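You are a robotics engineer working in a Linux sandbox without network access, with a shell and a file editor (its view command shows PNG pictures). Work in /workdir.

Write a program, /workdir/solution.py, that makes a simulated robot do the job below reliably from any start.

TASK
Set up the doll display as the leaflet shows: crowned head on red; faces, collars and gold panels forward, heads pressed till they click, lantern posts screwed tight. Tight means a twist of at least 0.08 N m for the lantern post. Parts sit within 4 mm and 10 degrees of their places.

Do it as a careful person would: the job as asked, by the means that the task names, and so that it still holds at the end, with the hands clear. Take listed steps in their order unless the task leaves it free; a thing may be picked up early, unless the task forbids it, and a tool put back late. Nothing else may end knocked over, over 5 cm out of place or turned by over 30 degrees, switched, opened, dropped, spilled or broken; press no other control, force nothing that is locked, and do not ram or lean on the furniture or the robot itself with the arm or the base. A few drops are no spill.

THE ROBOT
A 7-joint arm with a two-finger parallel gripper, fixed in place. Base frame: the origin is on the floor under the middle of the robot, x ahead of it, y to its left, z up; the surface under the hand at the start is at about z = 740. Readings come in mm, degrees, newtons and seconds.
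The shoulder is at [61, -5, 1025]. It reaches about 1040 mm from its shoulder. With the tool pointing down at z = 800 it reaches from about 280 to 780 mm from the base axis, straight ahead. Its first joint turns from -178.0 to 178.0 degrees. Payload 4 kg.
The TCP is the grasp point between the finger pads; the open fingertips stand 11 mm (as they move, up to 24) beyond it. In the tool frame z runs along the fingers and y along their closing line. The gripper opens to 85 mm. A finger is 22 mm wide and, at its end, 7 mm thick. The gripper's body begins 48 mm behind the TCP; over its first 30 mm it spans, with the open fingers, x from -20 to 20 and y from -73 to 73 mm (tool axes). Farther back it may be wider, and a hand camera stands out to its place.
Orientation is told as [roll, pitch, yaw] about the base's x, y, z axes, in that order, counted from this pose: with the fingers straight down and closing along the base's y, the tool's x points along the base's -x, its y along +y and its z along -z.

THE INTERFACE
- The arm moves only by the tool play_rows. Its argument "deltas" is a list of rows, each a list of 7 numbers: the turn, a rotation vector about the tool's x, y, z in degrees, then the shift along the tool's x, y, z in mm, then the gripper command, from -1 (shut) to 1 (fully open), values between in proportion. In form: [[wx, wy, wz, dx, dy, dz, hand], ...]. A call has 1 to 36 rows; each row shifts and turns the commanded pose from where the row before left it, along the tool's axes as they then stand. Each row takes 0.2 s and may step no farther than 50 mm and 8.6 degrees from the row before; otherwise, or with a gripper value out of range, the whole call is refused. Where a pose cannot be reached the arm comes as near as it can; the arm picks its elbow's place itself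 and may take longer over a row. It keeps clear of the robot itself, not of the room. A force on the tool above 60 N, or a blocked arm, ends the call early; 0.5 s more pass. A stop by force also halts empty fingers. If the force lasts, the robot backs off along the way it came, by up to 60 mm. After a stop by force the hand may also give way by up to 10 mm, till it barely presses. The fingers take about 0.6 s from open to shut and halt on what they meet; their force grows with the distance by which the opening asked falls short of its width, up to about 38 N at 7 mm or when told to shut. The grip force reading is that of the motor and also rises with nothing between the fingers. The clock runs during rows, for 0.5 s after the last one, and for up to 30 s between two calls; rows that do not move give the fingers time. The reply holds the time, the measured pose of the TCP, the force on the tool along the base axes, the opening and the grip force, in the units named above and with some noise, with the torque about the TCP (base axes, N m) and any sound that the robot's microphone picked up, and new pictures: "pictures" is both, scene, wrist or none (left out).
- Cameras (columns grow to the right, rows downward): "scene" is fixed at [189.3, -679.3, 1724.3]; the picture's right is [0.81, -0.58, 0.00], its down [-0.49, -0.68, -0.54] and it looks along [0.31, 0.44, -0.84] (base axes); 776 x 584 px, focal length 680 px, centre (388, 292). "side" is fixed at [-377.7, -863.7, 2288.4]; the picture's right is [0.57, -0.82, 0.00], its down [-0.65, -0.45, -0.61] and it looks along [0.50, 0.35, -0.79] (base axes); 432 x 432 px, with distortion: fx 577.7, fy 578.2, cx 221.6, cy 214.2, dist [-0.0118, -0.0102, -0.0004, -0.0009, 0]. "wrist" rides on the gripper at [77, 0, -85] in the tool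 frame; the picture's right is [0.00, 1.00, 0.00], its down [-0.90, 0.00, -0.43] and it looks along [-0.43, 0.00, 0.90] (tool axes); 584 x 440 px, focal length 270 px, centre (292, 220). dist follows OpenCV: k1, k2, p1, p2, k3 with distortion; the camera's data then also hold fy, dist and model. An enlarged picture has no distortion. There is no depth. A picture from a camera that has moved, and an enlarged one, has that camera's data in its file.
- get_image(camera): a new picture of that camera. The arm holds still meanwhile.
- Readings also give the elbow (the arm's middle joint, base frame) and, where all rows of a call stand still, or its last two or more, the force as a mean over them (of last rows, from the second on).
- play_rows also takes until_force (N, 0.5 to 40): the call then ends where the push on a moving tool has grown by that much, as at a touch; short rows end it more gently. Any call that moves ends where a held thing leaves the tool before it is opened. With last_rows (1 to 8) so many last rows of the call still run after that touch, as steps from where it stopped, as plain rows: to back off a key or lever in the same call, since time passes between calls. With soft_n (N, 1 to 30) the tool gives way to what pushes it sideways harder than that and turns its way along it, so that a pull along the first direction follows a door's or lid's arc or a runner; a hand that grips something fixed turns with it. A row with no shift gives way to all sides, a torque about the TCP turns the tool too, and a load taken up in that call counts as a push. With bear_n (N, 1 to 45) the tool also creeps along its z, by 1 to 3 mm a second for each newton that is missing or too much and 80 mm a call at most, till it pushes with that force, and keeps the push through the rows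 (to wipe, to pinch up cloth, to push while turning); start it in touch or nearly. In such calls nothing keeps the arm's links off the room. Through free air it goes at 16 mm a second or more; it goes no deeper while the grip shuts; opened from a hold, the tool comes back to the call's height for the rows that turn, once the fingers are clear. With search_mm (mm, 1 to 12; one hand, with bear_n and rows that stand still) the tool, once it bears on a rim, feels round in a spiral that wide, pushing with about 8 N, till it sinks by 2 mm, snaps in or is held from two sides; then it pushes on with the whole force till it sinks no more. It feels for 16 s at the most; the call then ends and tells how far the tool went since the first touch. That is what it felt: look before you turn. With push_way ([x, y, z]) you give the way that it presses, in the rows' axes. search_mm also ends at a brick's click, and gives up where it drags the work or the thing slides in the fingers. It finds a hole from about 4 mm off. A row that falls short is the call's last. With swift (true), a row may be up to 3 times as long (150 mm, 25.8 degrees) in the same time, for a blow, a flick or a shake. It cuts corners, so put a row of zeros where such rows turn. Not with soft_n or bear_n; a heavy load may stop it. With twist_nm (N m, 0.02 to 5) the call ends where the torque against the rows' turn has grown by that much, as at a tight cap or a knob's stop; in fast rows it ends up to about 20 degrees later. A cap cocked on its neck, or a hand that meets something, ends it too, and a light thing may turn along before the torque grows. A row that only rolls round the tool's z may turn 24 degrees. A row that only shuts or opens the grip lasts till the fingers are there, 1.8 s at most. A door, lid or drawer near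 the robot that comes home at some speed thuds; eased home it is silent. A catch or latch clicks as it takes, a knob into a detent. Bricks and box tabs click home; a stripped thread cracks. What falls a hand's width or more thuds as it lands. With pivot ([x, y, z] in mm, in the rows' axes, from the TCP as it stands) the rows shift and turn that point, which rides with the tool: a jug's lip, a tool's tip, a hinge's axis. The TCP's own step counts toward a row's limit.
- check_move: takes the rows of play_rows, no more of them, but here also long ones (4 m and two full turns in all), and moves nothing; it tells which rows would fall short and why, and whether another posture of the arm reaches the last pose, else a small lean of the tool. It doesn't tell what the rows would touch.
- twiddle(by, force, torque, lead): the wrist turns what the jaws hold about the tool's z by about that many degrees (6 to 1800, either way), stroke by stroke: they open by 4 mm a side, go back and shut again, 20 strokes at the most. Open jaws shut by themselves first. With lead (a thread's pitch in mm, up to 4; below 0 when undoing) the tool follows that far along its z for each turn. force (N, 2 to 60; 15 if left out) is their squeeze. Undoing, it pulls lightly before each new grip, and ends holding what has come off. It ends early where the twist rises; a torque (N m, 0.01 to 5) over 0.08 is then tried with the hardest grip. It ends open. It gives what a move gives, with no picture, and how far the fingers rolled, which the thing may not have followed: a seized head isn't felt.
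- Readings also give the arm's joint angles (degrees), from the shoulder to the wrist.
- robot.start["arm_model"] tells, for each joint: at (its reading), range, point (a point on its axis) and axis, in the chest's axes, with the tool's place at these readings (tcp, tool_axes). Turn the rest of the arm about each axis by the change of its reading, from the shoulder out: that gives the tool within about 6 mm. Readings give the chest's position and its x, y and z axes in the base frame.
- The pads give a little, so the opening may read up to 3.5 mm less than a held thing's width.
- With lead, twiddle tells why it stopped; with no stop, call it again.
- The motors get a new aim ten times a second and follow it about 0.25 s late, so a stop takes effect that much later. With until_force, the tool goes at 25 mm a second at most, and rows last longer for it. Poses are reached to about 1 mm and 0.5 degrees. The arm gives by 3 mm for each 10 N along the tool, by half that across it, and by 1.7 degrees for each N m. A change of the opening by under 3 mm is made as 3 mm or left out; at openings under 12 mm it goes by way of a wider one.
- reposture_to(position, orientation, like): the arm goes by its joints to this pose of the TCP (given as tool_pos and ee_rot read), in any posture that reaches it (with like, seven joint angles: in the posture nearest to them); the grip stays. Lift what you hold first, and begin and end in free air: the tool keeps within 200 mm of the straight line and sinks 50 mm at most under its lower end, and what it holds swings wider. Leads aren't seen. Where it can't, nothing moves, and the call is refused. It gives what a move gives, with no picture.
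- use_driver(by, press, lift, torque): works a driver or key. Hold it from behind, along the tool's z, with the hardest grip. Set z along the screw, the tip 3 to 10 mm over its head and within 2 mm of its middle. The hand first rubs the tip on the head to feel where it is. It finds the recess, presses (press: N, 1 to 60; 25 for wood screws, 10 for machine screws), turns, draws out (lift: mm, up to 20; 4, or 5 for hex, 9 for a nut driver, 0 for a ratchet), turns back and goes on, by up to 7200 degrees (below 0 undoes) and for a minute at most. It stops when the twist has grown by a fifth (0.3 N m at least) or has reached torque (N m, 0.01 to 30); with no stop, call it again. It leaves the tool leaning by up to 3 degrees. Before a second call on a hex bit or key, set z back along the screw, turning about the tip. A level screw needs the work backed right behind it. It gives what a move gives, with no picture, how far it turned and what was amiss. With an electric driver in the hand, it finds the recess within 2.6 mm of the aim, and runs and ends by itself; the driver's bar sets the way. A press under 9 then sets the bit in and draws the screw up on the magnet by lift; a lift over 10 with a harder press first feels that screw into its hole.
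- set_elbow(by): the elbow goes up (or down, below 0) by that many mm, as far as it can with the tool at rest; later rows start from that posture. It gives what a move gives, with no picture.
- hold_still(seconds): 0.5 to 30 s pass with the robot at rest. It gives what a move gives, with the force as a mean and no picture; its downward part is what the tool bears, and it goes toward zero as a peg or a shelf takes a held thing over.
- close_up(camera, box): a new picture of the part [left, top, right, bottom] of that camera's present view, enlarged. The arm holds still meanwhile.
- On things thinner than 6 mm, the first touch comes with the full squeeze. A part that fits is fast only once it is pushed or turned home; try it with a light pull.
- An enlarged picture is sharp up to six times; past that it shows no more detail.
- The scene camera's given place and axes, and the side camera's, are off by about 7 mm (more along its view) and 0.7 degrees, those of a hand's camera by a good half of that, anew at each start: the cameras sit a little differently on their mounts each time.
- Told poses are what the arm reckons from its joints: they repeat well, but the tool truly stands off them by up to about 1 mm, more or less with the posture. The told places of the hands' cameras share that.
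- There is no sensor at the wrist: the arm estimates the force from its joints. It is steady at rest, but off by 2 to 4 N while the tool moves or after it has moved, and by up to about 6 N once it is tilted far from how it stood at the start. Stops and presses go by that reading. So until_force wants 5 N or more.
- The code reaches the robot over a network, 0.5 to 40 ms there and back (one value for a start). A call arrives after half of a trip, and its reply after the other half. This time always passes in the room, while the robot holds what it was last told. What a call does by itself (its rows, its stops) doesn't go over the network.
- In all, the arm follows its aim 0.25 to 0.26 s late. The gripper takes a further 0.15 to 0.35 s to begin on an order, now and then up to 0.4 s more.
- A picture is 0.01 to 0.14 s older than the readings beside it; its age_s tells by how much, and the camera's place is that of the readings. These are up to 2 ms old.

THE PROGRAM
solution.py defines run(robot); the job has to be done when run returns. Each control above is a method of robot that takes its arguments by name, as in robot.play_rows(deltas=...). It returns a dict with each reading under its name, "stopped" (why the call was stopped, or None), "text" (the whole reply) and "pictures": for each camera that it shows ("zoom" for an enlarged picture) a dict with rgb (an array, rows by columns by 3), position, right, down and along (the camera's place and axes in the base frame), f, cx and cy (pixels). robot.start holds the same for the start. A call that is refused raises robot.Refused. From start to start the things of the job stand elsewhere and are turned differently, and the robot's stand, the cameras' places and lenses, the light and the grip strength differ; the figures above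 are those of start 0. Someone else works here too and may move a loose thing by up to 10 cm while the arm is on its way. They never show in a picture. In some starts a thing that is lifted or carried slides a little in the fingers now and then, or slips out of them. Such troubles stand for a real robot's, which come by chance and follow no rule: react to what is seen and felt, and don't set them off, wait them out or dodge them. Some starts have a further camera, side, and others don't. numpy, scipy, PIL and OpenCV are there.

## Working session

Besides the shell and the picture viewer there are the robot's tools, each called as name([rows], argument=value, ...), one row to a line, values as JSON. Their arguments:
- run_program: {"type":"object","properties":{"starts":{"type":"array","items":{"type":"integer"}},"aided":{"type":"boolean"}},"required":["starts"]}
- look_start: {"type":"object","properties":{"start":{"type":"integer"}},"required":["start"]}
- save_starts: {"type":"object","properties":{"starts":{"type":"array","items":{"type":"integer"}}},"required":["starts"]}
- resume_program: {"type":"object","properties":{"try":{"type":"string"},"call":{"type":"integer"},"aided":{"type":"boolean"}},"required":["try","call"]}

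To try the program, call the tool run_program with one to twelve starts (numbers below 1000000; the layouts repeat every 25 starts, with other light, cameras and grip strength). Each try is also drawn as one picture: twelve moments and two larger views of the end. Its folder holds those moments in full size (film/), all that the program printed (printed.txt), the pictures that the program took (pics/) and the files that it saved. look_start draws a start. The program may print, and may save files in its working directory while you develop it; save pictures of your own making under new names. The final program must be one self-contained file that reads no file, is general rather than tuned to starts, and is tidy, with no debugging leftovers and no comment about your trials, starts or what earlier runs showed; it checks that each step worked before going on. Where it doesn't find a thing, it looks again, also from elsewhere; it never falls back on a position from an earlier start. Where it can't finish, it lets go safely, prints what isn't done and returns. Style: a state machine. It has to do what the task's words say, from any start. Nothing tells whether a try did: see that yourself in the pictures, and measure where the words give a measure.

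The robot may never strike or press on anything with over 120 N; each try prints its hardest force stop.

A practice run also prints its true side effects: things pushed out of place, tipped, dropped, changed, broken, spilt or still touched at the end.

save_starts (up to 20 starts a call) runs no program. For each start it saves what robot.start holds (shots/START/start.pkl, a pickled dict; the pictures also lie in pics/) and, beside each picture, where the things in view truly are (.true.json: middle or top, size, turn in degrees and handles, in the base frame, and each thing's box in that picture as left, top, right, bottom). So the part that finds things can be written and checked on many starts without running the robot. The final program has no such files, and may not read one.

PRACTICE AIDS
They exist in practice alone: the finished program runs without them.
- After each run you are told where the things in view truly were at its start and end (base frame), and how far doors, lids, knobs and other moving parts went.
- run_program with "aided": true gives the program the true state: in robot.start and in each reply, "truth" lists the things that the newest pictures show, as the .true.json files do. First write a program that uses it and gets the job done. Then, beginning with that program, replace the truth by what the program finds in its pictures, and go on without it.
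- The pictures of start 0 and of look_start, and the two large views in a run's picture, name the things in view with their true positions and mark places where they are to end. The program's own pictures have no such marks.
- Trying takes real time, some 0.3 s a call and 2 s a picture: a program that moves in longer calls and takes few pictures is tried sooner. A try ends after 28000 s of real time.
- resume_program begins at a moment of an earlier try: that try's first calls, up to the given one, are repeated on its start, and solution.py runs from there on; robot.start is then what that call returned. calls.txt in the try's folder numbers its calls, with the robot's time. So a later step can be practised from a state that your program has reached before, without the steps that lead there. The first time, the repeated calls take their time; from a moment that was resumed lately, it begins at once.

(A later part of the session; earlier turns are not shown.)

```bash
cd /workdir; sed -n 360,400p src/f_task.py
```

```text
    def tool_for(self, pose):
        return pose @ inverse(self.job.part.place)

    def height(self):
        return self.job.part.pose[2, 3] - self.goal.pose[2, 3]

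    def is_free(self, tool):
        return np.isfinite(strain(tool)) and self.roadmap().room(tool) > NEAR

    def carry(self):
        """Brings the part above its goal, and looks where the holder is and how the part lies in the fingers.
        A panel that is held by its faces shows only its edge; that is left to touch."""
        part, holder, grip = self.job.part, self.goal.holder, self.transfer.grip
        self.travel(self.tool_for(raised(self.goal.pose, self.lead + HOVER)))
        view = self.look_round()
        self.refresh(holder, view)
        if self.last_seen:
            return self.search
        seen = grip is BY_FACES or fit_held(part, self.camera.zoom(view, part), self.things, grip) >= FAIR
        self.check_hold()
        if not seen:
            raise Trouble("it could not be made out in the fingers")
        change = np.abs(difference(self.tool_for(self.goal.pose), self.transfer.goal @ self.transfer.grasp))
        if change[:3].max() > 6 or change[3:].max() > 7:
            return self.plan
        return self.slot_in if part.kind is PANEL and holder else self.insert

    def lower(self, home):
        """Lowers the part by touch. True if it comes within this height of its goal."""
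        for force in (TOUCH, TOUCH, TOUCH + 5):
            self.arm.go(raised(self.arm.aim, -self.height() - 3), stride=2.5, until_force=force)
            self.check_hold()
            if self.height() < home or abs(self.height() - self.lead) < 1.2:
                break
        return self.height() < home

    def meets_nothing(self):
        """Whether a part that has been lowered goes on past its seat; if so, it is raised again."""
        if self.height() < -2.5 and self.goal.holder and self.arm.go(raised(self.arm.aim, -5), stride=2.5, until_force=TOUCH):
            print(f"{self.job.kind.name}: it met nothing where its seat is")
```

```bash
cd /workdir; sed -n 1,330p src/d_vision.py
```

```text
# ---------------------------------------------------------------------------- seeing
# A colour is told against the table's: log brightness, log red over green, log green over blue.

COLOUR_AXES = np.array([[1 / 3, 1, 0], [1 / 3, -1, 1], [1 / 3, 0, -1]], np.float32)
COLOURS = {                                    # mean and spread
    "table": ((-0.05, 0.0, 0.01), (0.2, 0.035, 0.04)),
    "white": ((0.25, 0.06, 0.11), (0.22, 0.045, 0.055)),
    "black": ((-1.3, 0.03, 0.04), (0.42, 0.1, 0.08)),
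    "wood": ((-0.1, 0.24, 0.36), (0.3, 0.09, 0.09)),
    "gold": ((-0.2, 0.22, 0.6), (0.45, 0.1, 0.22)),
    "gilt": ((-0.25, 0.2, 0.8), (0.3, 0.07, 0.13)),
    "felt": ((-0.74, 0.98, 0.0), (0.25, 0.17, 0.06)),
    "rush": ((-0.32, -0.03, 0.45), (0.22, 0.04, 0.08)),
    "red": ((-0.8, 1.1, 0.12), (0.45, 0.45, 0.15)),
    "blue": ((-0.7, -0.28, -0.45), (0.4, 0.17, 0.2)),
    "green": ((-0.7, -0.42, 0.5), (0.32, 0.2, 0.14)),
    "pink": ((0.0, 0.46, -0.05), (0.27, 0.13, 0.06)),
    "bark": ((-1.0, 0.22, 0.15), (0.35, 0.1, 0.1)),
}
MATERIALS = list(COLOURS)
FAIR = 0.3                                     # the least quality of a fit that confirms a thing
GOOD = 0.42                                    # the least with which a thing is newly found
SURE = 0.62                                    # the least with which no other pose needs to be tried
CELL = 4.0
RANDOM = np.random.default_rng(0)


def likeness(colours, material):
    """From 0 to 1, how well colours (three planes) go with a material."""
    distance = sum(((plane - mean) / spread) ** 2 for plane, mean, spread in zip(colours, *COLOURS[material]))
    return 1 / (1 + (distance / 6) ** 2)


def palette(kind):
    """The numbers of a kind's materials."""
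    return [MATERIALS.index(name) for name in set(kind.shape.surface(4.0)[3]) - {"any"}]


class View:
    """A picture of the hand camera, with the pose of the tool and the opening of the fingers."""

    def __init__(self, picture, tool, gap, mount):
        self.rgb = cv2.GaussianBlur(picture["rgb"].astype(np.float32), (0, 0), 0.7)
        self.focal, self.centre = picture["f"], np.array([picture["cx"], picture["cy"]]) - 0.5
        self.tool, self.grains = tool, {}
        self.set_mount(mount)
        boxes = hand_boxes(gap)[:4]
        boxes[0, 0, 1], boxes[2, 0, 2], boxes[3, 1, 2] = gap / 2 - 1.4, -50, -48
        self.fingers = [Box(high - low, "black", shift(*(low + high)[:2] / 2 * [1, side], low[2]))
                        for low, high in boxes for side in (-1, 1)]
        self.inside = np.pad(np.ones(np.subtract(self.rgb.shape[:2], 6), bool), 3).ravel()
        self.open = self.inside & ~self.covered([apply(tool @ box.pose, box.corners) for box in self.fingers])

    def set_mount(self, mount):
        self.pose = self.tool @ mount
        self.local, self.eye = inverse(self.pose), self.pose[:3, 3]

    def project(self, points, local=None):
        seen = apply(self.local if local is None else local, points)
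        return self.centre + self.focal * seen[..., :2] / np.maximum(seen[..., 2:], 1)

    def scale(self, point):
        """Pixels for each mm at a point."""
        return self.focal / np.linalg.norm(point - self.eye)

    def covered(self, clouds):
        """The pixels within the hulls of these clouds of points."""
        mask = np.zeros(self.rgb.shape[:2], np.uint8)
        for cloud in clouds:
            cv2.fillConvexPoly(mask, cv2.convexHull(self.project(cloud).clip(-9000, 9000).astype(np.int32)), 1)
        return mask.ravel() > 0

    def cells(self, points, poses=np.eye(4)):
        """The pixels, counted row by row, of points at one pose or at many; on the border if they are outside."""
        frames = (self.local @ poses)[..., :3, :].astype(np.float32)
        seen = frames.reshape(-1, 4) @ np.c_[points, np.ones(len(points))].T.astype(np.float32)
        x, y, z = np.moveaxis(seen.reshape(frames.shape[:-1] + (len(points),)), -2, 0)
        scale, (rows, columns) = np.float32(self.focal) / np.maximum(z, 1), self.rgb.shape[:2]
        u, v = (self.centre + 0.5).astype(np.float32)
        return (y * scale + v).clip(0, rows - 1).astype(np.int32) * columns + (x * scale + u).clip(0, columns - 1).astype(np.int32)

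    def shows(self, points, things):
        """Which points are in the picture and hidden neither by the fingers nor by these things."""
        shown = self.inside[self.cells(points)]
        for solids, pose in [(self.fingers, self.tool)] + [(thing.kind.shape.solids, thing.pose) for thing in things]:
            local = inverse(pose)
            shown[shown] = ~hidden(solids, apply(local, points[shown]), apply(local, self.eye))
        return shown

    def table_tone(self, things=()):
        """The colour of the table in this picture, if enough of it shows."""
        x, y = np.mgrid[-900:900:7.0, -900:900:7.0].reshape(2, -1)
        near = (np.hypot(x, y) > 250) & (np.hypot(x, y) < 900)
        cells = self.cells(np.c_[x + SHOULDER[0], y, 0 * x + TABLE_Z][near])
        bare = self.open & ~self.covered([apply(thing.pose, thing.kind.shape.hull) for thing in things])
        tones = self.rgb.reshape(-1, 3)[cells[bare[cells]]]
        grey = (np.ptp(np.log(tones + 8), axis=1) < 0.35) & (tones.mean(axis=1) > 50)
        return np.median(tones[grey], axis=0) if grey.sum() > max(40, 0.15 * len(tones)) else None

    def set_tone(self, tone):
        """Given the table's colour, rates each pixel, in per cent, as each material."""
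        self.tone = tone
        self.colours = np.log((self.rgb / tone.astype(np.float32) + 0.06) / 1.06) @ COLOUR_AXES
        planes = self.colours.reshape(-1, 3).T.copy()
        self.ratings = np.array([100 * likeness(planes, material) for material in MATERIALS]).astype(np.int8)
        self.ratings[1:] -= self.ratings[0] // 2

    def grain(self, blur):
        """For each pixel, the direction across the edges near it (as a doubled angle) and how clear it is."""
        blur = 2.0 ** round(np.log2(np.clip(blur, 1, 16)))
        if blur not in self.grains:
            levels = cv2.GaussianBlur(self.colours * np.float32([1, 0.7, 0.7]), (0, 0), 0.5 * blur)
            dy, dx = (blur * np.gradient(levels, axis=k) for k in (0, 1))
            xx, yy, xy = (cv2.GaussianBlur(np.einsum("ijk,ijk->ij", a, b), (0, 0), 0.7 * blur).ravel()
                          for a, b in ((dx, dx), (dy, dy), (dx, dy)))
            self.grains[blur] = self.inside * (xx - yy + 2j * xy) / (xx + yy + 0.06 ** 2)
        return self.grains[blur]

    def normals(self, points, tangents):
        along = unit(self.project(points + 0.1 * tangents) - self.project(points))
        return np.c_[-along[:, 1], along[:, 0]]

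    def find_edges(self, points, tangents, reach):
        """Looks across the edges of a model for those of the picture, up to so many pixels away.
        Gives which were found, their pixels and their normals."""
        pixels, normals = self.project(points), self.normals(points, tangents)
        offsets = np.arange(-np.ceil(reach) - 1.5, np.ceil(reach) + 1.6, 0.5)
        profiles = 0
        for side in (-1.5, 0, 1.5):
            grid = (pixels + side * normals[:, ::-1] * [1, -1])[:, None] + offsets[:, None] * normals[:, None]
            profiles += cv2.remap(self.rgb, *np.moveaxis(grid, -1, 0).astype(np.float32), cv2.INTER_CUBIC) / 3
        slopes = np.linalg.norm(profiles[:, 2:] - profiles[:, :-2], axis=-1)
        left, middle, right, offsets = slopes[:, :-2], slopes[:, 1:-1], slopes[:, 2:], offsets[2:-2]
        merit = (middle >= left) * (middle > right) * (middle > 4) * middle * np.exp(-(offsets / reach) ** 2)
        best = np.arange(len(points)), merit.argmax(axis=1)
        curvature = np.minimum(left - 2 * middle + right, -1e-6)[best]
        offset = offsets[best[1]] + 0.25 * (left - right)[best] / curvature
        return (merit[best] > 0) & (abs(offset) < reach), pixels + offset[:, None] * normals, normals


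class Patches:
    """Spots of known colour on a thing and on what it holds, in its frame."""

    def __init__(self, thing, riders, count, view=None, others=()):
        """There are about so many of them. Given a view, only those that show in it are kept."""
        spacing = 2.0 ** np.clip(np.round(np.log2(2.2 * thing.kind.shape.radius / np.sqrt(count))), 0, 4)
        rows, materials = [], []
        for member, place in [(thing, np.eye(4))] + [(rider, rider.place) for rider in riders]:
            points, normals, areas, names = member.kind.shape.surface(spacing)
            rows.append(np.c_[apply(place, points), normals @ place[:3, :3].T, areas])
            materials += list(names)
        rows, keep = np.vstack(rows), np.array(materials) != "any"
        keep &= RANDOM.random(len(rows)) < count / len(rows)
        if view is not None:
            points = apply(thing.pose, rows[:, :3])
            facing = np.sum(rows[:, 3:6] @ thing.pose[:3, :3].T * unit(view.eye - points), axis=1)
            keep &= facing > 0.2
            total = rows[keep, 6] @ facing[keep]
            keep[keep] = view.shows(points[keep], [thing, *riders, *others])
            self.share = rows[keep, 6] @ facing[keep] / (total + 1e-6)
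        self.points, self.normals, self.areas = (rows[keep, k].astype(np.float32) for k in (np.s_[:3], np.s_[3:6], 6))
        self.materials = np.array([MATERIALS.index(name) for name in np.array(materials)[keep]], int)
        self.sighted, self.plain = view is not None, thing.kind.plain

    def agreement(self, poses, view):
        """For each pose, the sum of how well the colours agree, and the sum of the weights."""
        eyes = np.einsum("nji,nj->ni", poses[:, :3, :3], view.eye - poses[:, :3, 3]).astype(np.float32)
        facing = (eyes @ self.normals.T - np.sum(self.points * self.normals, axis=1)) / np.linalg.norm(eyes, axis=1)[:, None]
        cells = view.cells(self.points, poses)
        weights = np.maximum(facing - 0.15, 0) * (view.inside if self.sighted else view.open)[cells]
        return np.array([weights * view.ratings[self.materials, cells] @ self.areas / 100 / self.plain, weights @ self.areas])


class Sight:
    """What a view should show of a thing near its present pose."""

    def __init__(self, thing, view, things):
        others = [other for other in things if other is not thing and may_hide(other, thing, view.eye)]
        riders = riders_of(thing, things) if thing.kind is RACK else []
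        self.view, self.patches = view, Patches(thing, riders, 1500, view, others)
        lines = []
        for member in [thing] + riders:
            points, tangents = member.kind.shape.edges(apply(inverse(member.pose), view.eye))
            shown = view.shows(apply(member.pose, points), [other for other in [thing] + others if other is not member])
            place = inverse(thing.pose) @ member.pose
            lines.append((apply(place, points[shown]), tangents[shown] @ place[:3, :3].T))
        self.points, self.tangents = (np.vstack(column) for column in zip(*lines))
        self.scale, self.turned = view.scale(thing.centre), self.tangents @ thing.pose[:3, :3].T
        self.across = (view.normals(apply(thing.pose, self.points), self.turned) @ [1, -1j]) ** 2
        self.extent = len(np.unique(view.project(apply(thing.pose, self.points)) // (2.5 * self.scale), axis=0))
        self.weight = self.patches.agreement(thing.pose[None], view)[1] + 1e-6

    def merit(self, poses, blur):
        """For each pose, how well the colours and how well the edges (blurred by so many mm) agree.
        A pose in which less of the thing shows gains nothing by that."""
        agreed, weight = self.patches.agreement(poses, self.view)
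        step = len(self.points) // 250 + 1
        edges = np.real(self.view.grain(blur * self.scale)[self.view.cells(self.points[::step], poses)] * self.across[::step])
        return np.array([(agreed + 0.4 * (self.weight - weight)) / self.weight, edges.mean(axis=1)])

    def match(self, pose, reach):
        """The model's points that have an edge in the picture, with its pixels and normals."""
        found, pixels, normals = self.view.find_edges(apply(pose, self.points), self.turned, reach)
        return self.points[found], pixels[found], normals[found]

    def snugness(self, pose):
        """How much of the model's edges lies right on edges of the picture."""
        points, pixels, normals = self.match(pose, max(2.0, 0.4 * self.scale))
        misses = np.sum((pixels - self.view.project(apply(pose, points))) * normals, axis=1) / max(0.5, 0.12 * self.scale)
        return np.sum(1 / (1 + misses ** 2)) / len(self.points) * np.sqrt(self.extent)


def riders_of(thing, things):
    return [other for other in things if other.holder is thing]


def may_hide(other, thing, eye):
    a, b = other.centre - eye, thing.centre - eye
    widths = [np.degrees(np.arcsin(min(1, t.kind.shape.radius / np.linalg.norm(ray)))) for t, ray in ((other, a), (thing, b))]
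    return angle_between(a, b) < sum(widths) or max(widths) == 90


def by_sight(thing, views):
    """The views, with those first that show a thing whole and large."""
    def worth(view):
        return np.mean(view.open[view.cells(thing.kind.shape.hull, thing.pose)]) ** 2 * view.scale(thing.centre)

    return sorted(views, key=worth, reverse=True)


def sights(thing, views, things, most):
    seen = [Sight(thing, view, things) for view in by_sight(thing, views)[:most + 1]]
    seen = [sight for sight in seen if sight.patches.share > (0.02 if thing.kind is PLINTH else 0.15) and len(sight.points) > 12]
    return sorted(seen, key=lambda sight: -sight.patches.share * sight.scale)[:most]


def fit(thing, views, things, spread, frame=None, most=3):
    """Moves a thing to where its model agrees best with the views, and tells how well, from 0 to 1.
    spread tells how far off it may be along and about the axes of the frame."""
    frame = free_frame(thing) if frame is None else frame
    spread, rest = np.array(spread) + 1e-4, inverse(frame) @ thing.pose
    radius = thing.kind.shape.radius

    def at(steps):
        return frame @ motion(steps) @ rest

    step, scatter, extents = np.zeros(6), np.diag(spread ** 2), []
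    for stage in range(3):
        seen = sights(thing, views, things, most)
        if not seen:
            return 0.0
        extents.append(np.mean([sight.extent for sight in seen]))
        weights = np.array([sight.patches.share for sight in seen])
        weights /= weights.sum()
        blur = max(0.3, 0.4 * max(*spread[:3], np.radians(max(spread[3:])) * radius / 2) / 4 ** stage)
        for _ in range(5 * (stage < 2)):
            steps = step + RANDOM.normal(size=(90, 6)) @ np.linalg.cholesky(scatter).T
            merit = sum(w * sight.merit(at(steps), blur).sum(axis=0) for w, sight in zip(weights, seen))
            best = steps[np.argsort(0.01 * np.sum((steps / spread) ** 2, axis=1) - merit)[:12]]
            step, scatter = best.mean(axis=0), 0.3 * scatter + 0.9 * np.cov(best.T)
        thing.pose = at(step)
    for reach in (1.0, 0.7, 0.5, 0.4):
        information, pull = np.diag(spread ** -2), -step / spread ** 2
        poses = at(step + np.vstack([np.zeros(6), 0.01 * np.eye(6)]))
        for sight in seen:
            span = reach * max(3.5, 1.5 * sight.scale)
            points, pixels, normals = sight.match(poses[0], span)
            misses = np.array([np.sum((pixels - sight.view.project(apply(pose, points))) * normals, axis=1) for pose in poses])
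            slopes = (misses[0] - misses[1:]) / 0.01
            trust = 1 / (1 + (3 * misses[0] / span) ** 2) ** 2 / span ** 2
            information += slopes * trust @ slopes.T
            pull += slopes * trust @ misses[0]
        step = step + np.linalg.solve(information, pull)
    thing.pose = at(step)
    merit = sum(w * sight.merit(thing.pose[None], 0.4)[:, 0] for w, sight in zip(weights, seen))
    return np.sqrt(np.prod(np.maximum(merit, 0)) * min(1, extents[-1] / extents[0]))


def best_fit(thing, views, things, spreads, frame=None):
    """Fits a thing with each of these spreads, and keeps the first result unless a later one is clearly better."""
    start, quality, pose = thing.pose, 0.0, thing.pose
    for spread in spreads:
        thing.pose = start
        trial = fit(thing, views, things, spread, frame)
        if trial > 1.08 * quality:
            quality, pose = trial, thing.pose
    thing.pose = pose
    return quality


def coverage(thing, view):
    """How many pixels of a thing's colours lie within its outline."""
    within = view.covered([apply(thing.pose, thing.kind.shape.hull)]) & view.open
    return np.maximum(view.ratings[palette(thing.kind)][:, within].max(axis=0), 0).sum() / 100


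def fit_held(part, view, things, grip):
    """Fits a part that is in the fingers, where it may have slid or swung, or been drawn into the palm."""
    def frame():
        return shift(*apply(part.pose, (0, 0, grip.height)) - view.tool[:3, 3]) @ view.tool

    start, pivot, results = part.pose, frame(), [(0.0, 0.0, part.pose)]
    tight, near, wide = (0.25,) * 6, (1.5, 0.7, 1.5, 2, 3, 2), (3, 0.7, 3, 2, 7, 2)
    slides = ((0, 12), (0, -12), (5, 0), (10, 0), (5, 25), (5, -25), (16, 0))
    moves = [raised(pivot @ turn("y", swung), -sunk) for sunk, swung in slides] + [pivot @ shift(0, 0, -30)]
    for guess, spreads in [(pivot, [tight]), (pivot, [near])] + [(move, [wide, near]) for move in moves]:
        part.pose = guess @ inverse(pivot) @ start
        for spread in spreads:
            quality = fit(part, [view], things, spread, frame())
        moved = np.linalg.norm((frame() - pivot)[:3, 3]) / 2, mismatch(part.kind, part.pose, start)[1] / 4
        odds = (1 + 0.4 * np.exp(-np.dot(moved, moved))) * coverage(part, view) ** 0.7
        for sight in sights(part, [view], things, 1):
            results.append((odds * quality * sight.snugness(part.pose), quality, part.pose))
    _, quality, part.pose = max(results, key=lambda result: result[0])
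    return quality


def spin(thing, views, things, step=5):
    """Turns a thing about its own axis to where its colours agree best."""
    poses = np.array([thing.pose @ turn("z", angle) for angle in range(0, 360, step)])
    patches = Patches(thing, riders_of(thing, things), 6000)
    agreed, weight = sum(patches.agreement(poses, view) for view in views)
    thing.pose = poses[np.argmax(agreed / (weight + 1e-6))]


def read_face(head, view, things):
    """Turns a head about its own axis, by a little, to where its eyes and hairline agree best with a view."""
    angles, heights = np.reshape(np.meshgrid(np.arange(-90, 91), (16.2, 16.5, 16.8, 19)), (2, -1))
```

```bash
cd /workdir; cat dev/t_odd.py; cat dev/hooks.py; cat dev/inject3.py; grep -n "slipped" runs/038_start238/log.txt | head
```

```text
"""t_odd.py RUN n1 n2 .. : discover what is lost in these views"""
from show import *
import show
def trial(run,ns,verbose=True,name=None):
    V=[load_view(run,n,False) for n in ns];T=V[-1][1];V=[v for v,_ in V]
    table=pickle.load(open('/workdir/runs/%s/v/end.pkl'%run,'rb'))[1]
    for t in T:
        if t.kind.name==name: t.place=t.holder=None
    lost=[t for t in T if t.place is None];t0=time.process_time()
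    import lib
    rec=lib.recognise
    def spy(thing,views,things,rests,reach):
        p=apply(thing.pose,thing.kind.patch);q,sh=rec(thing,views,things,rests,reach)
        if verbose and q>.42: print('  ',thing.kind.name,p.round(),len(rests),'q %.2f sh %.2f'%(q,sh),thing.centre.round(),'lean %.0f'%lean(thing.pose),'ov %.2f'%overlap(thing,[t for t in things if t is not thing]))
        return q,sh
    lib.recognise=spy;discover(lost,V,T,table,False);lib.recognise=rec
    print(run,[(t.kind.name,t.known and (t.centre.round(1),round(lean(t.pose)),t.askew)) for t in lost],'cpu %.1f'%(time.process_time()-t0))
    ims=[]
    for t in lost:
        for v in by_sight(t,V)[:3] if t.known else ():
            k=float(np.clip(90/t.kind.shape.radius/v.scale(t.centre),.3,3));c=(v.project(t.centre)*k).astype(int);im=np.pad(draw(v,[t],k),((150,150),(150,150),(0,0)));ims.append(im[c[1]:c[1]+300,c[0]:c[0]+300])
    return ims
if __name__=='__main__':
    ims=[]
    for a in sys.argv[1:]:
        run,ns,*nm=a.split(':');ims+=trial(run,list(map(int,ns.split(','))),True,nm[0].replace('_',' ') if nm else None)
    cv2.imwrite('/tmp/s.png',tile(ims,6))


# ======== development hooks
import time, pickle, os, sys, traceback
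np.set_printoptions(precision=1, suppress=True, linewidth=200)
LOG = open('log.txt', 'w', buffering=1); os.makedirs('v', exist_ok=True); DEV = dict(n=0, t0=time.time(), b=None)
LIMIT = 4200; PATCH = lambda b: None
KINDS = {k.name: k for k in list(globals().values()) if isinstance(k, Kind)}
def log(*a): print('%4d %5.0f' % (DEV['n'], DEV['b'].arm.reply.get('clock', 0)), *a, file=LOG)
def world(b):
    T = b.fixtures + b.parts
    return [(t.kind.name, t.place, None if t.holder is None else 'arm' if t.holder is b.arm else T.index(t.holder)) for t in T]
def wrap_state(name):
    f = getattr(Builder, name)
    def g(self):
        DEV['b'] = self; t = time.process_time(); log('==', name, self.job.kind.name if name != 'choose' else '')
        if name in ('choose', 'carry', 'screw', 'inspect'):
            T = self.fixtures + self.parts
            pickle.dump(dict(world=world(self), jobs=[(T.index(j.part) if j.part else None, j.placed, j.done) for j in self.jobs], mount=self.camera.mount, tone=self.camera.tone, table=self.table, opening=self.arm.opening, state=name, job=self.jobs.index(self.job) if self.job in self.jobs else 0,
                             transfer=self.transfer and (self.job.kind.grips.index(self.transfer.grip) if self.transfer.grip in self.job.kind.grips else 0, self.transfer.grasp, self.transfer.goal, self.transfer.gaps),
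                             goal=self.goal and (self.goal.place, self.goal.holder and T.index(self.goal.holder))), open('v/state%04d.pkl' % DEV['n'], 'wb'))
        try: r = f(self)
        except Exception as e:
            log('  !!', repr(e)[:300], '' if isinstance(e, Trouble) else traceback.format_exc()); raise
        if name == 'plan' and (self.goal is None or r == self.put_down): log('  plan', 'put_down' if self.holding else 'pluck', self.transfer.grip, self.transfer.gaps, 'cpu %.1f' % (time.process_time() - t))
        elif name == 'plan':
            tr = self.transfer; g = tr.grasp
            log('  plan', self.goal.holder.kind.name if self.goal.holder else 'table', 'w', tr.grip.width, 'gaps', tr.gaps, 'cost %.1f' % tr.cost, 'tilt', round(180 - lean(self.job.part.pose @ g)), round(180 - lean(tr.goal @ g)), 'cpu %.1f' % (time.process_time() - t))
        if name in ('survey', 'search'): log('  lost', [t.kind.name for t in self.lost], 'askew', [t.kind.name for t in self.things if t.askew], 'cpu %.1f' % (time.process_time() - t), 'mount', difference(inverse(CAMERA) @ self.camera.mount, np.eye(4)))
        return r
    setattr(Builder, name, g)
for _n in 'survey search choose plan approach grip carry insert slot_in press release verify adjust_head put_down screw recover inspect give_up report unwind wiggle'.split(): wrap_state(_n)
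def wrap_fit(name):
    f = globals()[name]
    def g(thing, views, things, *a, **k):
        top = sys._getframe(1).f_code.co_name not in ('best_fit', 'recognise', 'calibrate', 'fit_held', 'pinpoint'); before = thing.pose
        q = f(thing, views, things, *a, **k); views = views if isinstance(views, list) else [views]
        if top: log('  %s %s q=%s' % (name, thing.kind.name, q and round(q, 2)), 'view', [getattr(v, 'id', 0) for v in views][:3], 'moved', difference(thing.pose, before) if name != 'fit_held' else difference(inverse(views[0].tool) @ thing.pose, inverse(views[0].tool) @ before))
        if top and len(views) == 1 and name != 'spin': DEV.setdefault('fits', []).append((views[0].id, thing.kind.name, before, thing.pose)); pickle.dump(DEV['fits'], open('v/fits.pkl', 'wb'))
        return q
    globals()[name] = g
for _n in ('fit', 'best_fit', 'pinpoint', 'fit_held'): wrap_fit(_n)
def wrap_cam(name):
    f = getattr(Camera, name)
    def g(self, *a):
        v = f(self, *a); v.id = DEV['n']; p = DEV['pic']
        pickle.dump(dict(pic=dict(jpg=cv2.imencode('.png', p['rgb'])[1], f=p['f'], cx=p['cx'], cy=p['cy']), pose=v.tool, gap=self.arm.gap, mount=self.mount, tone=v.tone, world=world(DEV['b'])), open('v/%04d.pkl' % v.id, 'wb'))
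        return v
    setattr(Camera, name, g)
_disc = discover
def discover(lost, views, *a, **k):
    _disc(lost, views, *a, **k)
    for t in lost:
        if t.known and DEV['b'].set_up: log('  found', t.kind.name, t.centre, 'lean %.0f' % lean(t.pose), 'askew' * t.askew, [v.id for v in views][-3:])
wrap_cam('wide'); wrap_cam('zoom')
class Spy:
    def __init__(s, r): s.r = r; s.start = r.start; s.Refused = r.Refused
    def __getattr__(s, name):
        def g(**k):
            if time.time() - DEV['t0'] > LIMIT: raise KeyboardInterrupt('dev wall-clock guard')
            r = getattr(s.r, name)(**k); DEV['n'] += 1
            if name in ('get_image', 'close_up'): DEV['pic'] = list(r['pictures'].values())[0]
            b = DEV['b']; extra = ''
            if name == 'play_rows' and 'until_force' in k and b.holding and b.goal:
                P = shift(*r['tool_pos']); P[:3, :3] = Rotation.from_euler('xyz', r['ee_rot'], degrees=True).as_matrix() @ FLIP[:3, :3]
                extra = difference(inverse(b.goal.pose) @ P @ b.job.part.place, np.eye(4))
            if name in ('set_elbow', 'reposture_to') or r.get('stopped') or r.get('heard') or 'until_force' in k or (name == 'play_rows' and not np.any(np.array(k['deltas'])[:, :6])):
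                log('   ', name[:5], k.get('until_force', ''), extra, 'F', r['contact_force'], 'Tz', r['torque'][2], 'gap', r['finger_gap'], 'q3', r['joint angles'][2], np.round(r['joint angles']).astype(int) if name != 'play_rows' else '', 'HEARD ' + str(r['heard']) if r.get('heard') else '', str(r['stopped'] or '')[:50])
            return r
        return g
def restore(b, run, n):
    S = pickle.load(open('/workdir/runs/%s/v/state%04d.pkl' % (run, n), 'rb')); T = b.fixtures + b.parts; DEV['n'] = n
    for t, (_, place, h) in zip(T, S['world']): t.place, t.holder = place, None if h is None else b.arm if h == 'arm' else T[h]
    for j, (p, placed, done) in zip(b.jobs, S['jobs']): j.part, j.placed, j.done = None if p is None else T[p], placed, done
    b.camera.mount, b.camera.tone, b.table, b.arm.opening, b.job, b.set_up = S['mount'], S['tone'], S['table'], S['opening'], b.jobs[S['job']], True
    if S['transfer']: b.transfer = Transfer(b.job.kind.grips[S['transfer'][0]], *S['transfer'][1:], 0)
    if S['goal']: b.goal = Thing(b.job.kind, S['goal'][0], None if S['goal'][1] is None else T[S['goal'][1]])
    b.jobs[-3:] = sorted(b.jobs[-3:], key=lambda job: job.seat[0, 3] * apply(inverse(b.plinth.pose), SHOULDER)[0])
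    first = getattr(b, S['state']); b.survey = first; PATCH(b)
def run(robot):
    b = DEV['b'] = Builder(Spy(robot))
    if RESUME: restore(b, *RESUME)
    if STOP: setattr(b, STOP, lambda: None)
    try: b.run()
    finally: log('end real %.0f cpu %.0f' % (time.time() - DEV['t0'], time.process_time())); pickle.dump((world(b), b.table), open('v/end.pkl', 'wb'))
# ======== injected: panels set in upside down (450..474), trees gripped too deep (475..)
START=int(os.getcwd().split('start')[-1]);INJ=dict(rng=np.random.default_rng(START),done=set(),blind=False,flip=False)
DO=[PANEL] if START%100<75 else [TUB,*TREES]
_choose=Builder.choose
def choose(self):
    self.jobs=[j for j in self.jobs if j.kind in DO]
    if self.job not in self.jobs: self.job=self.jobs[0]
    return _choose(self)
Builder.choose=choose
_follow=Arm.follow
def follow(self,path,*a,**k):
    b=DEV['b'];rng=INJ['rng'];fr=sys._getframe(1)
    if fr.f_code.co_name=='travel' and fr.f_back.f_code.co_name=='carry' and b.job not in INJ['done'] and b.job.kind is PANEL:
        INJ['done'].add(b.job)
        if b.jobs.index(b.job)!=START%3:
            n=int(len(path)*rng.uniform(0,.95));INJ['flip']=len(INJ['done'])==3 or START%3==2 and len(INJ['done'])==2
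            _follow(self,path[:n]);self.opening=min(self.gap+10,85);log('  INJECT drop',b.job.kind.name,b.job.part.centre,'flip',INJ['flip'])
            _follow(self,path[n:n+2],rest=3);self.opening=0;path=path[n+2:];k['rest']=5
    return _follow(self,path,*a,**k)
Arm.follow=follow
_rb=read_blossoms
def read_blossoms(p,views,things):
    if INJ['blind'] and sys._getframe(1).f_code.co_name=='is_seated': INJ['blind']=False
    if INJ['blind']: return
    P=p.pose;_rb(p,views,things)
    if not np.allclose(P,p.pose): log('  blossoms: upended')
    if INJ['flip']: p.pose=upended(p);INJ.update(flip=False,blind=True);log('  INJECT flip')
_rd=Builder.reach_down
def reach_down(self,tool):
    if self.job.kind in TREES and self.job not in INJ['done']:
        INJ['done'].add(self.job);d=(8 if self.job.kind is GREEN_TREE else 12)+2*(START%2);tool=tool@shift(0,0,d);log('  INJECT deeper',d)
    _rd(self,tool)
Builder.reach_down=reach_down
407: 475   780   !! Trouble('it slipped out of the fingers') 
625: 810  1290   !! Trouble('it slipped out of the fingers') 
```

```bash
cd /workdir; cat src/c_arm.py; cat dev/t_tumble.py; python dev/show.py 038_start238 3 0.9 486 489 492
```

```text
# ---------------------------------------------------------------------------- the arm
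# A posture holds the joints 1, 2, 4, 5, 6 and 7, with the elbow in the arm's upright plane.

SHOULDER = np.array([60.0, 0.0, 1024.7])
UPPER_ARM, FOREARM, WRIST = 420.8, 314.3, 309.5
LIMITS = np.array([[-110, 0, 11, -125, 14, -172], [130, 110, 138, 125, 110, 172]], float)
FULL_GAP = 85.0
FOREARM_BOX = np.array([[(-48, 0, -FOREARM), (48, 48, 0)]])
FLIP = turn("y", 180)
CAMERA = shift(77, 0, -85) @ turn("y", -25.52) @ turn("z", 90)


class Trouble(Exception):
    """A step did not go as it should."""


def tool_at(point, yaw, pitch=0.0):
    """The tool's pose; with a positive pitch the fingers swing toward the camera's side."""
    return shift(*point) @ turn("z", yaw) @ turn("y", pitch) @ FLIP


def raised(pose, height):
    return shift(0, 0, height) @ pose


def posture(pose):
    """The posture that gives this pose of the tool, or comes nearest to it; or those of many poses."""
    wrist = pose[..., :3, 3] - WRIST * pose[..., :3, 2] - SHOULDER
    span = np.clip(np.linalg.norm(wrist, axis=-1), UPPER_ARM - FOREARM + 1, UPPER_ARM + FOREARM - 1e-3)
    swing = heading(wrist)
    elbow = np.degrees(np.arccos((span ** 2 - UPPER_ARM ** 2 - FOREARM ** 2) / (2 * UPPER_ARM * FOREARM)))
    lift = np.degrees(np.arctan2(np.hypot(wrist[..., 0], wrist[..., 1]), wrist[..., 2])
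                      - np.arccos((UPPER_ARM ** 2 + span ** 2 - FOREARM ** 2) / (2 * UPPER_ARM * span)))
    hand = turn("y", -lift - elbow) @ turn("z", -swing) @ pose
    return np.stack([swing, lift, elbow, -heading(hand[..., 2]), lean(hand), -heading(hand[..., 2, :2] * [1, -1])], axis=-1)


def forearm_pose(q, third=0.0):
    elbow = shift(*SHOULDER) @ turn("z", q[0]) @ turn("y", q[1]) @ shift(0, 0, UPPER_ARM) @ turn("z", -third)
    return elbow @ turn("y", q[2]) @ shift(0, 0, FOREARM)


def tool_pose(q, third=0.0):
    return forearm_pose(q, third) @ turn("z", -q[3]) @ turn("y", q[4]) @ turn("z", 180 - q[5]) @ shift(0, 0, WRIST)


def strain(pose):
    """How near a pose comes to the joints' limits; infinite beyond them."""
    share = np.abs(2 * (posture(pose) - LIMITS[0]) / (LIMITS[1] - LIMITS[0]) - 1)
    return np.where(share.max(axis=-1) > 1, np.inf, np.sum(share[..., 2:] ** 4 + 1.5 * share[..., 2:] ** 16, axis=-1))


def fingertip(gap):
    """How far the fingertips stand beyond the TCP."""
    return np.sqrt(57.15 ** 2 - (37.6 - (FULL_GAP - gap) / 2) ** 2) - 32


def hand_boxes(gap):
    """The hand as boxes (low and high corner) in the tool's frame; all are mirrored in y."""
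    y, z = gap / 2, fingertip(gap)
    return np.array([[(-11, y, z - 38), (11, y + 7.5, z)],
                     [(-13, y + 4, z - 38), (13, y + 14, z - 9)],
                     [(-20, y + 2, z - 58), (20, y + 33, z - 37)],
                     [(-22, 0, -105), (22, 62 + gap / 6, z - 52)],
                     [(-64, 0, -140), (46, 44, -78)],
                     [(46, 0, -125), (106, 20, -74)],
                     [(40, 0, -205), (92, 53, -130)],
                     [(-58, 0, -370), (58, 58, -130)]], float)


class Arm:
    """Moves the robot by poses, and keeps its latest readings."""

    def __init__(self, robot):
        self.robot, self.opening, self.clicked = robot, FULL_GAP, False
        self.read(robot.start)
        self.aim = self.pose

    def read(self, reply):
        self.reply, self.gap, self.joints = reply, reply["finger_gap"], np.array(reply["joint angles"])
        self.clicked |= any(sound in str(reply.get("heard")) for sound in ("snap", "click"))
        self.pose = shift(*reply["tool_pos"])
        self.pose[:3, :3] = Rotation.from_euler("xyz", reply["ee_rot"], degrees=True).as_matrix() @ FLIP[:3, :3]

    def follow(self, path, stride=48.0, sweep=8.4, rest=0, **options):
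        """Goes straight from pose to pose. False if a force or a twist ended the move early."""
        rows, at, hand = [], self.aim, float(2 * self.opening / FULL_GAP - 1)
        for pose in path:
            step = difference(pose, at)
            count = int(max(np.linalg.norm(step[:3]) / stride, np.linalg.norm(step[3:]) / sweep)) + 1
            for _ in range(count):
                local = step.reshape(2, 3)[::-1] @ at[:3, :3] / count
                rows.append(local.ravel().tolist() + [hand])
                at = nudged(at, step / count)
        rows += [[0.0] * 6 + [hand]] * rest
        for first in range(0, len(rows), 36):
            self.read(self.robot.play_rows(deltas=rows[first:first + 36], **options))
            short = any(key.startswith("out of reach") for key in self.reply)
            if short or self.reply["stopped"]:
                self.aim = self.pose
                if short:
                    raise Trouble("a pose was out of reach")
                return False
        # The robot does not tell its commanded pose, so the one kept here is drawn toward the readings.
        self.aim = nudged(at, (1.0 if "bear_n" in options else 0.25) * difference(self.pose, at))
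        return True

    def go(self, pose, **options):
        return self.follow([pose], **options)

    def settle(self, pose, **options):
        """Goes to a pose, and corrects what it misses it by."""
        if self.go(pose, **options) and np.abs(difference(self.pose, pose)).max() > 0.5:
            self.aim = self.pose
            self.go(pose)

    def set_fingers(self, gap, rest=1):
        self.opening = min(gap, FULL_GAP)
        self.follow([], rest=rest)

    def twist(self, point):
        """The torque on the tool about the vertical through a point."""
        return (self.reply["torque"] + np.cross(self.pose[:3, 3] - point, self.reply["contact_force"]) / 1000)[2]

    @property
    def wound(self):
        """How far the wrist's joints are off the plain posture."""
        return np.abs(self.joints[4:] - posture(self.pose)[3:]).max()

    def straighten(self):
        """Brings the elbow back into the arm's upright plane."""
        if self.wound > 22:
            self.read(self.robot.set_elbow(by=200))
            self.aim = self.pose

    def picture(self, box=None):
        """A picture of the hand camera, or an enlarged part of one."""
        reply = self.robot.get_image(camera="wrist") if box is None else self.robot.close_up(camera="wrist", box=box)
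        if "tool_pos" in reply:
            self.read(reply)
        return reply["pictures"]["wrist" if box is None else "zoom"]

    def reposture(self, q):
        """Goes into a posture by the joints, in short steps."""
        goal = np.insert(q, 2, 0)
        for joints in np.linspace(self.joints, goal, int(np.abs(goal - self.joints).max() / 50) + 2)[1:]:
            pose = tool_pose(np.delete(joints, 2), joints[2])
            orientation = Rotation.from_matrix((pose @ FLIP)[:3, :3]).as_euler("xyz", degrees=True)
            self.read(self.robot.reposture_to(position=pose[:3, 3].tolist(), orientation=orientation.tolist(), like=joints.tolist()))
            self.aim = self.pose
from dry import *
def settle_pose(kind,pose):
    if kind is PANEL: return topple(pose)
    L=lean(pose);c=apply(pose,kind.shape.centre)
    to={'tub':0 if L<45 else 83.4 if L<125 else 180}.get(kind.name,0 if L<42 else 125 if L<165 else 180) if kind is not PANEL else 90
    ax=unit(np.cross(UP,pose[:3,2])+1e-6);P=nudged(pose,[0,0,0,*(ax*(to-L))])
    P=shift(*c-apply(P,kind.shape.centre))@P;return raised(P,TABLE_Z-apply(P,kind.shape.hull)[:,2].min())
def topple(pose):
    pts=apply(pose,PANEL.shape.hull);low=pts[pts[:,2].argmin()];n=pose[:3,1]*np.sign(pose[2,1]+1e-9);P=pose
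    if n[2]>.08:
        step=unit(np.cross(n,UP)+1e-9)*angle_between(n,UP);P=shift(*low)@motion([0,0,0,*step])@shift(*-low)@pose
    return raised(P,TABLE_Z-apply(P,PANEL.shape.hull)[:,2].min())
def search(self):
    for t,s in self.last_seen.items(): t.place=settle_pose(t.kind,s.pose);self.notes.append('(%d->%d z%d)'%(lean(s.pose),lean(t.place),t.centre[2]-740))
    self.last_seen.clear();return self.choose
Builder.search=search;Builder.inspect=lambda s:None
cases={'slot1':(14,-1),'slot2':(15,-1),'slot3':(16,-1),'rack':(16,-2),'stand':(16,180),'panel':(16,90),'panel0':(14,90),'body':(7,125),'body180':(6,180),'tub':(1,180)}
for name in sys.argv[1].split(','):
  for i in map(int,sys.argv[2:]):
    b=build(i);k,L=cases[name];rng=np.random.default_rng(i);t0=time.process_time()
    for j in b.jobs[:k+1]:
        j.part=next(p for p in b.parts if p.kind is j.kind and p not in [o.part for o in b.jobs])
        if j is not b.jobs[k]: j.part.holder,j.part.place,j.done,j.placed=b.plinth,j.seat,True,True
    for j in b.jobs[k+1:]: j.done=True
    p=b.jobs[k].part;others=[t for t in b.things if t is not p];tree=KDTree(Obstacles(others).points[:,:2]);p.holder=None
    for _ in range(500):
        P=shift(*(b.plinth.pose[:3,3]+np.r_[rng.uniform(-260,260,2),0]))@turn('z',rng.uniform(0,360))@turn('x',L)@turn('z',rng.choice([0,180]) if p.kind is PANEL else rng.uniform(0,360))
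        p.place=raised(P,TABLE_Z-apply(P,p.kind.shape.hull)[:,2].min())
        if tree.query(Obstacles([p]).points[:,:2])[0].min()>12 and inset(b.table,p.centre)>40 and 300<np.linalg.norm((p.centre-SHOULDER)[:2])<780: break
    if L==-1: p.holder,p.place=b.plinth,b.jobs[k].seat;p.pose=upended(p)
    if L==-2: p.holder,p.place=b.rack,RACK_SLOTS[1];p.pose=upended(p)
    r=np.linalg.norm((p.centre-SHOULDER)[:2]);import builtins;pr=builtins.print;builtins.print=lambda *a,**k:None
    b.run();builtins.print=pr;notes=[n if (c:=b.notes.count(n))==1 else '%s x%d'%(n,c) for n in dict.fromkeys(b.notes)]
    print(name,i,'ok' if b.jobs[k].done else 'FAIL','r %d cpu %d'%(r,time.process_time()-t0),'least',b.arm.robot.least[0],'|','; '.join(notes)[:200],flush=True)
```

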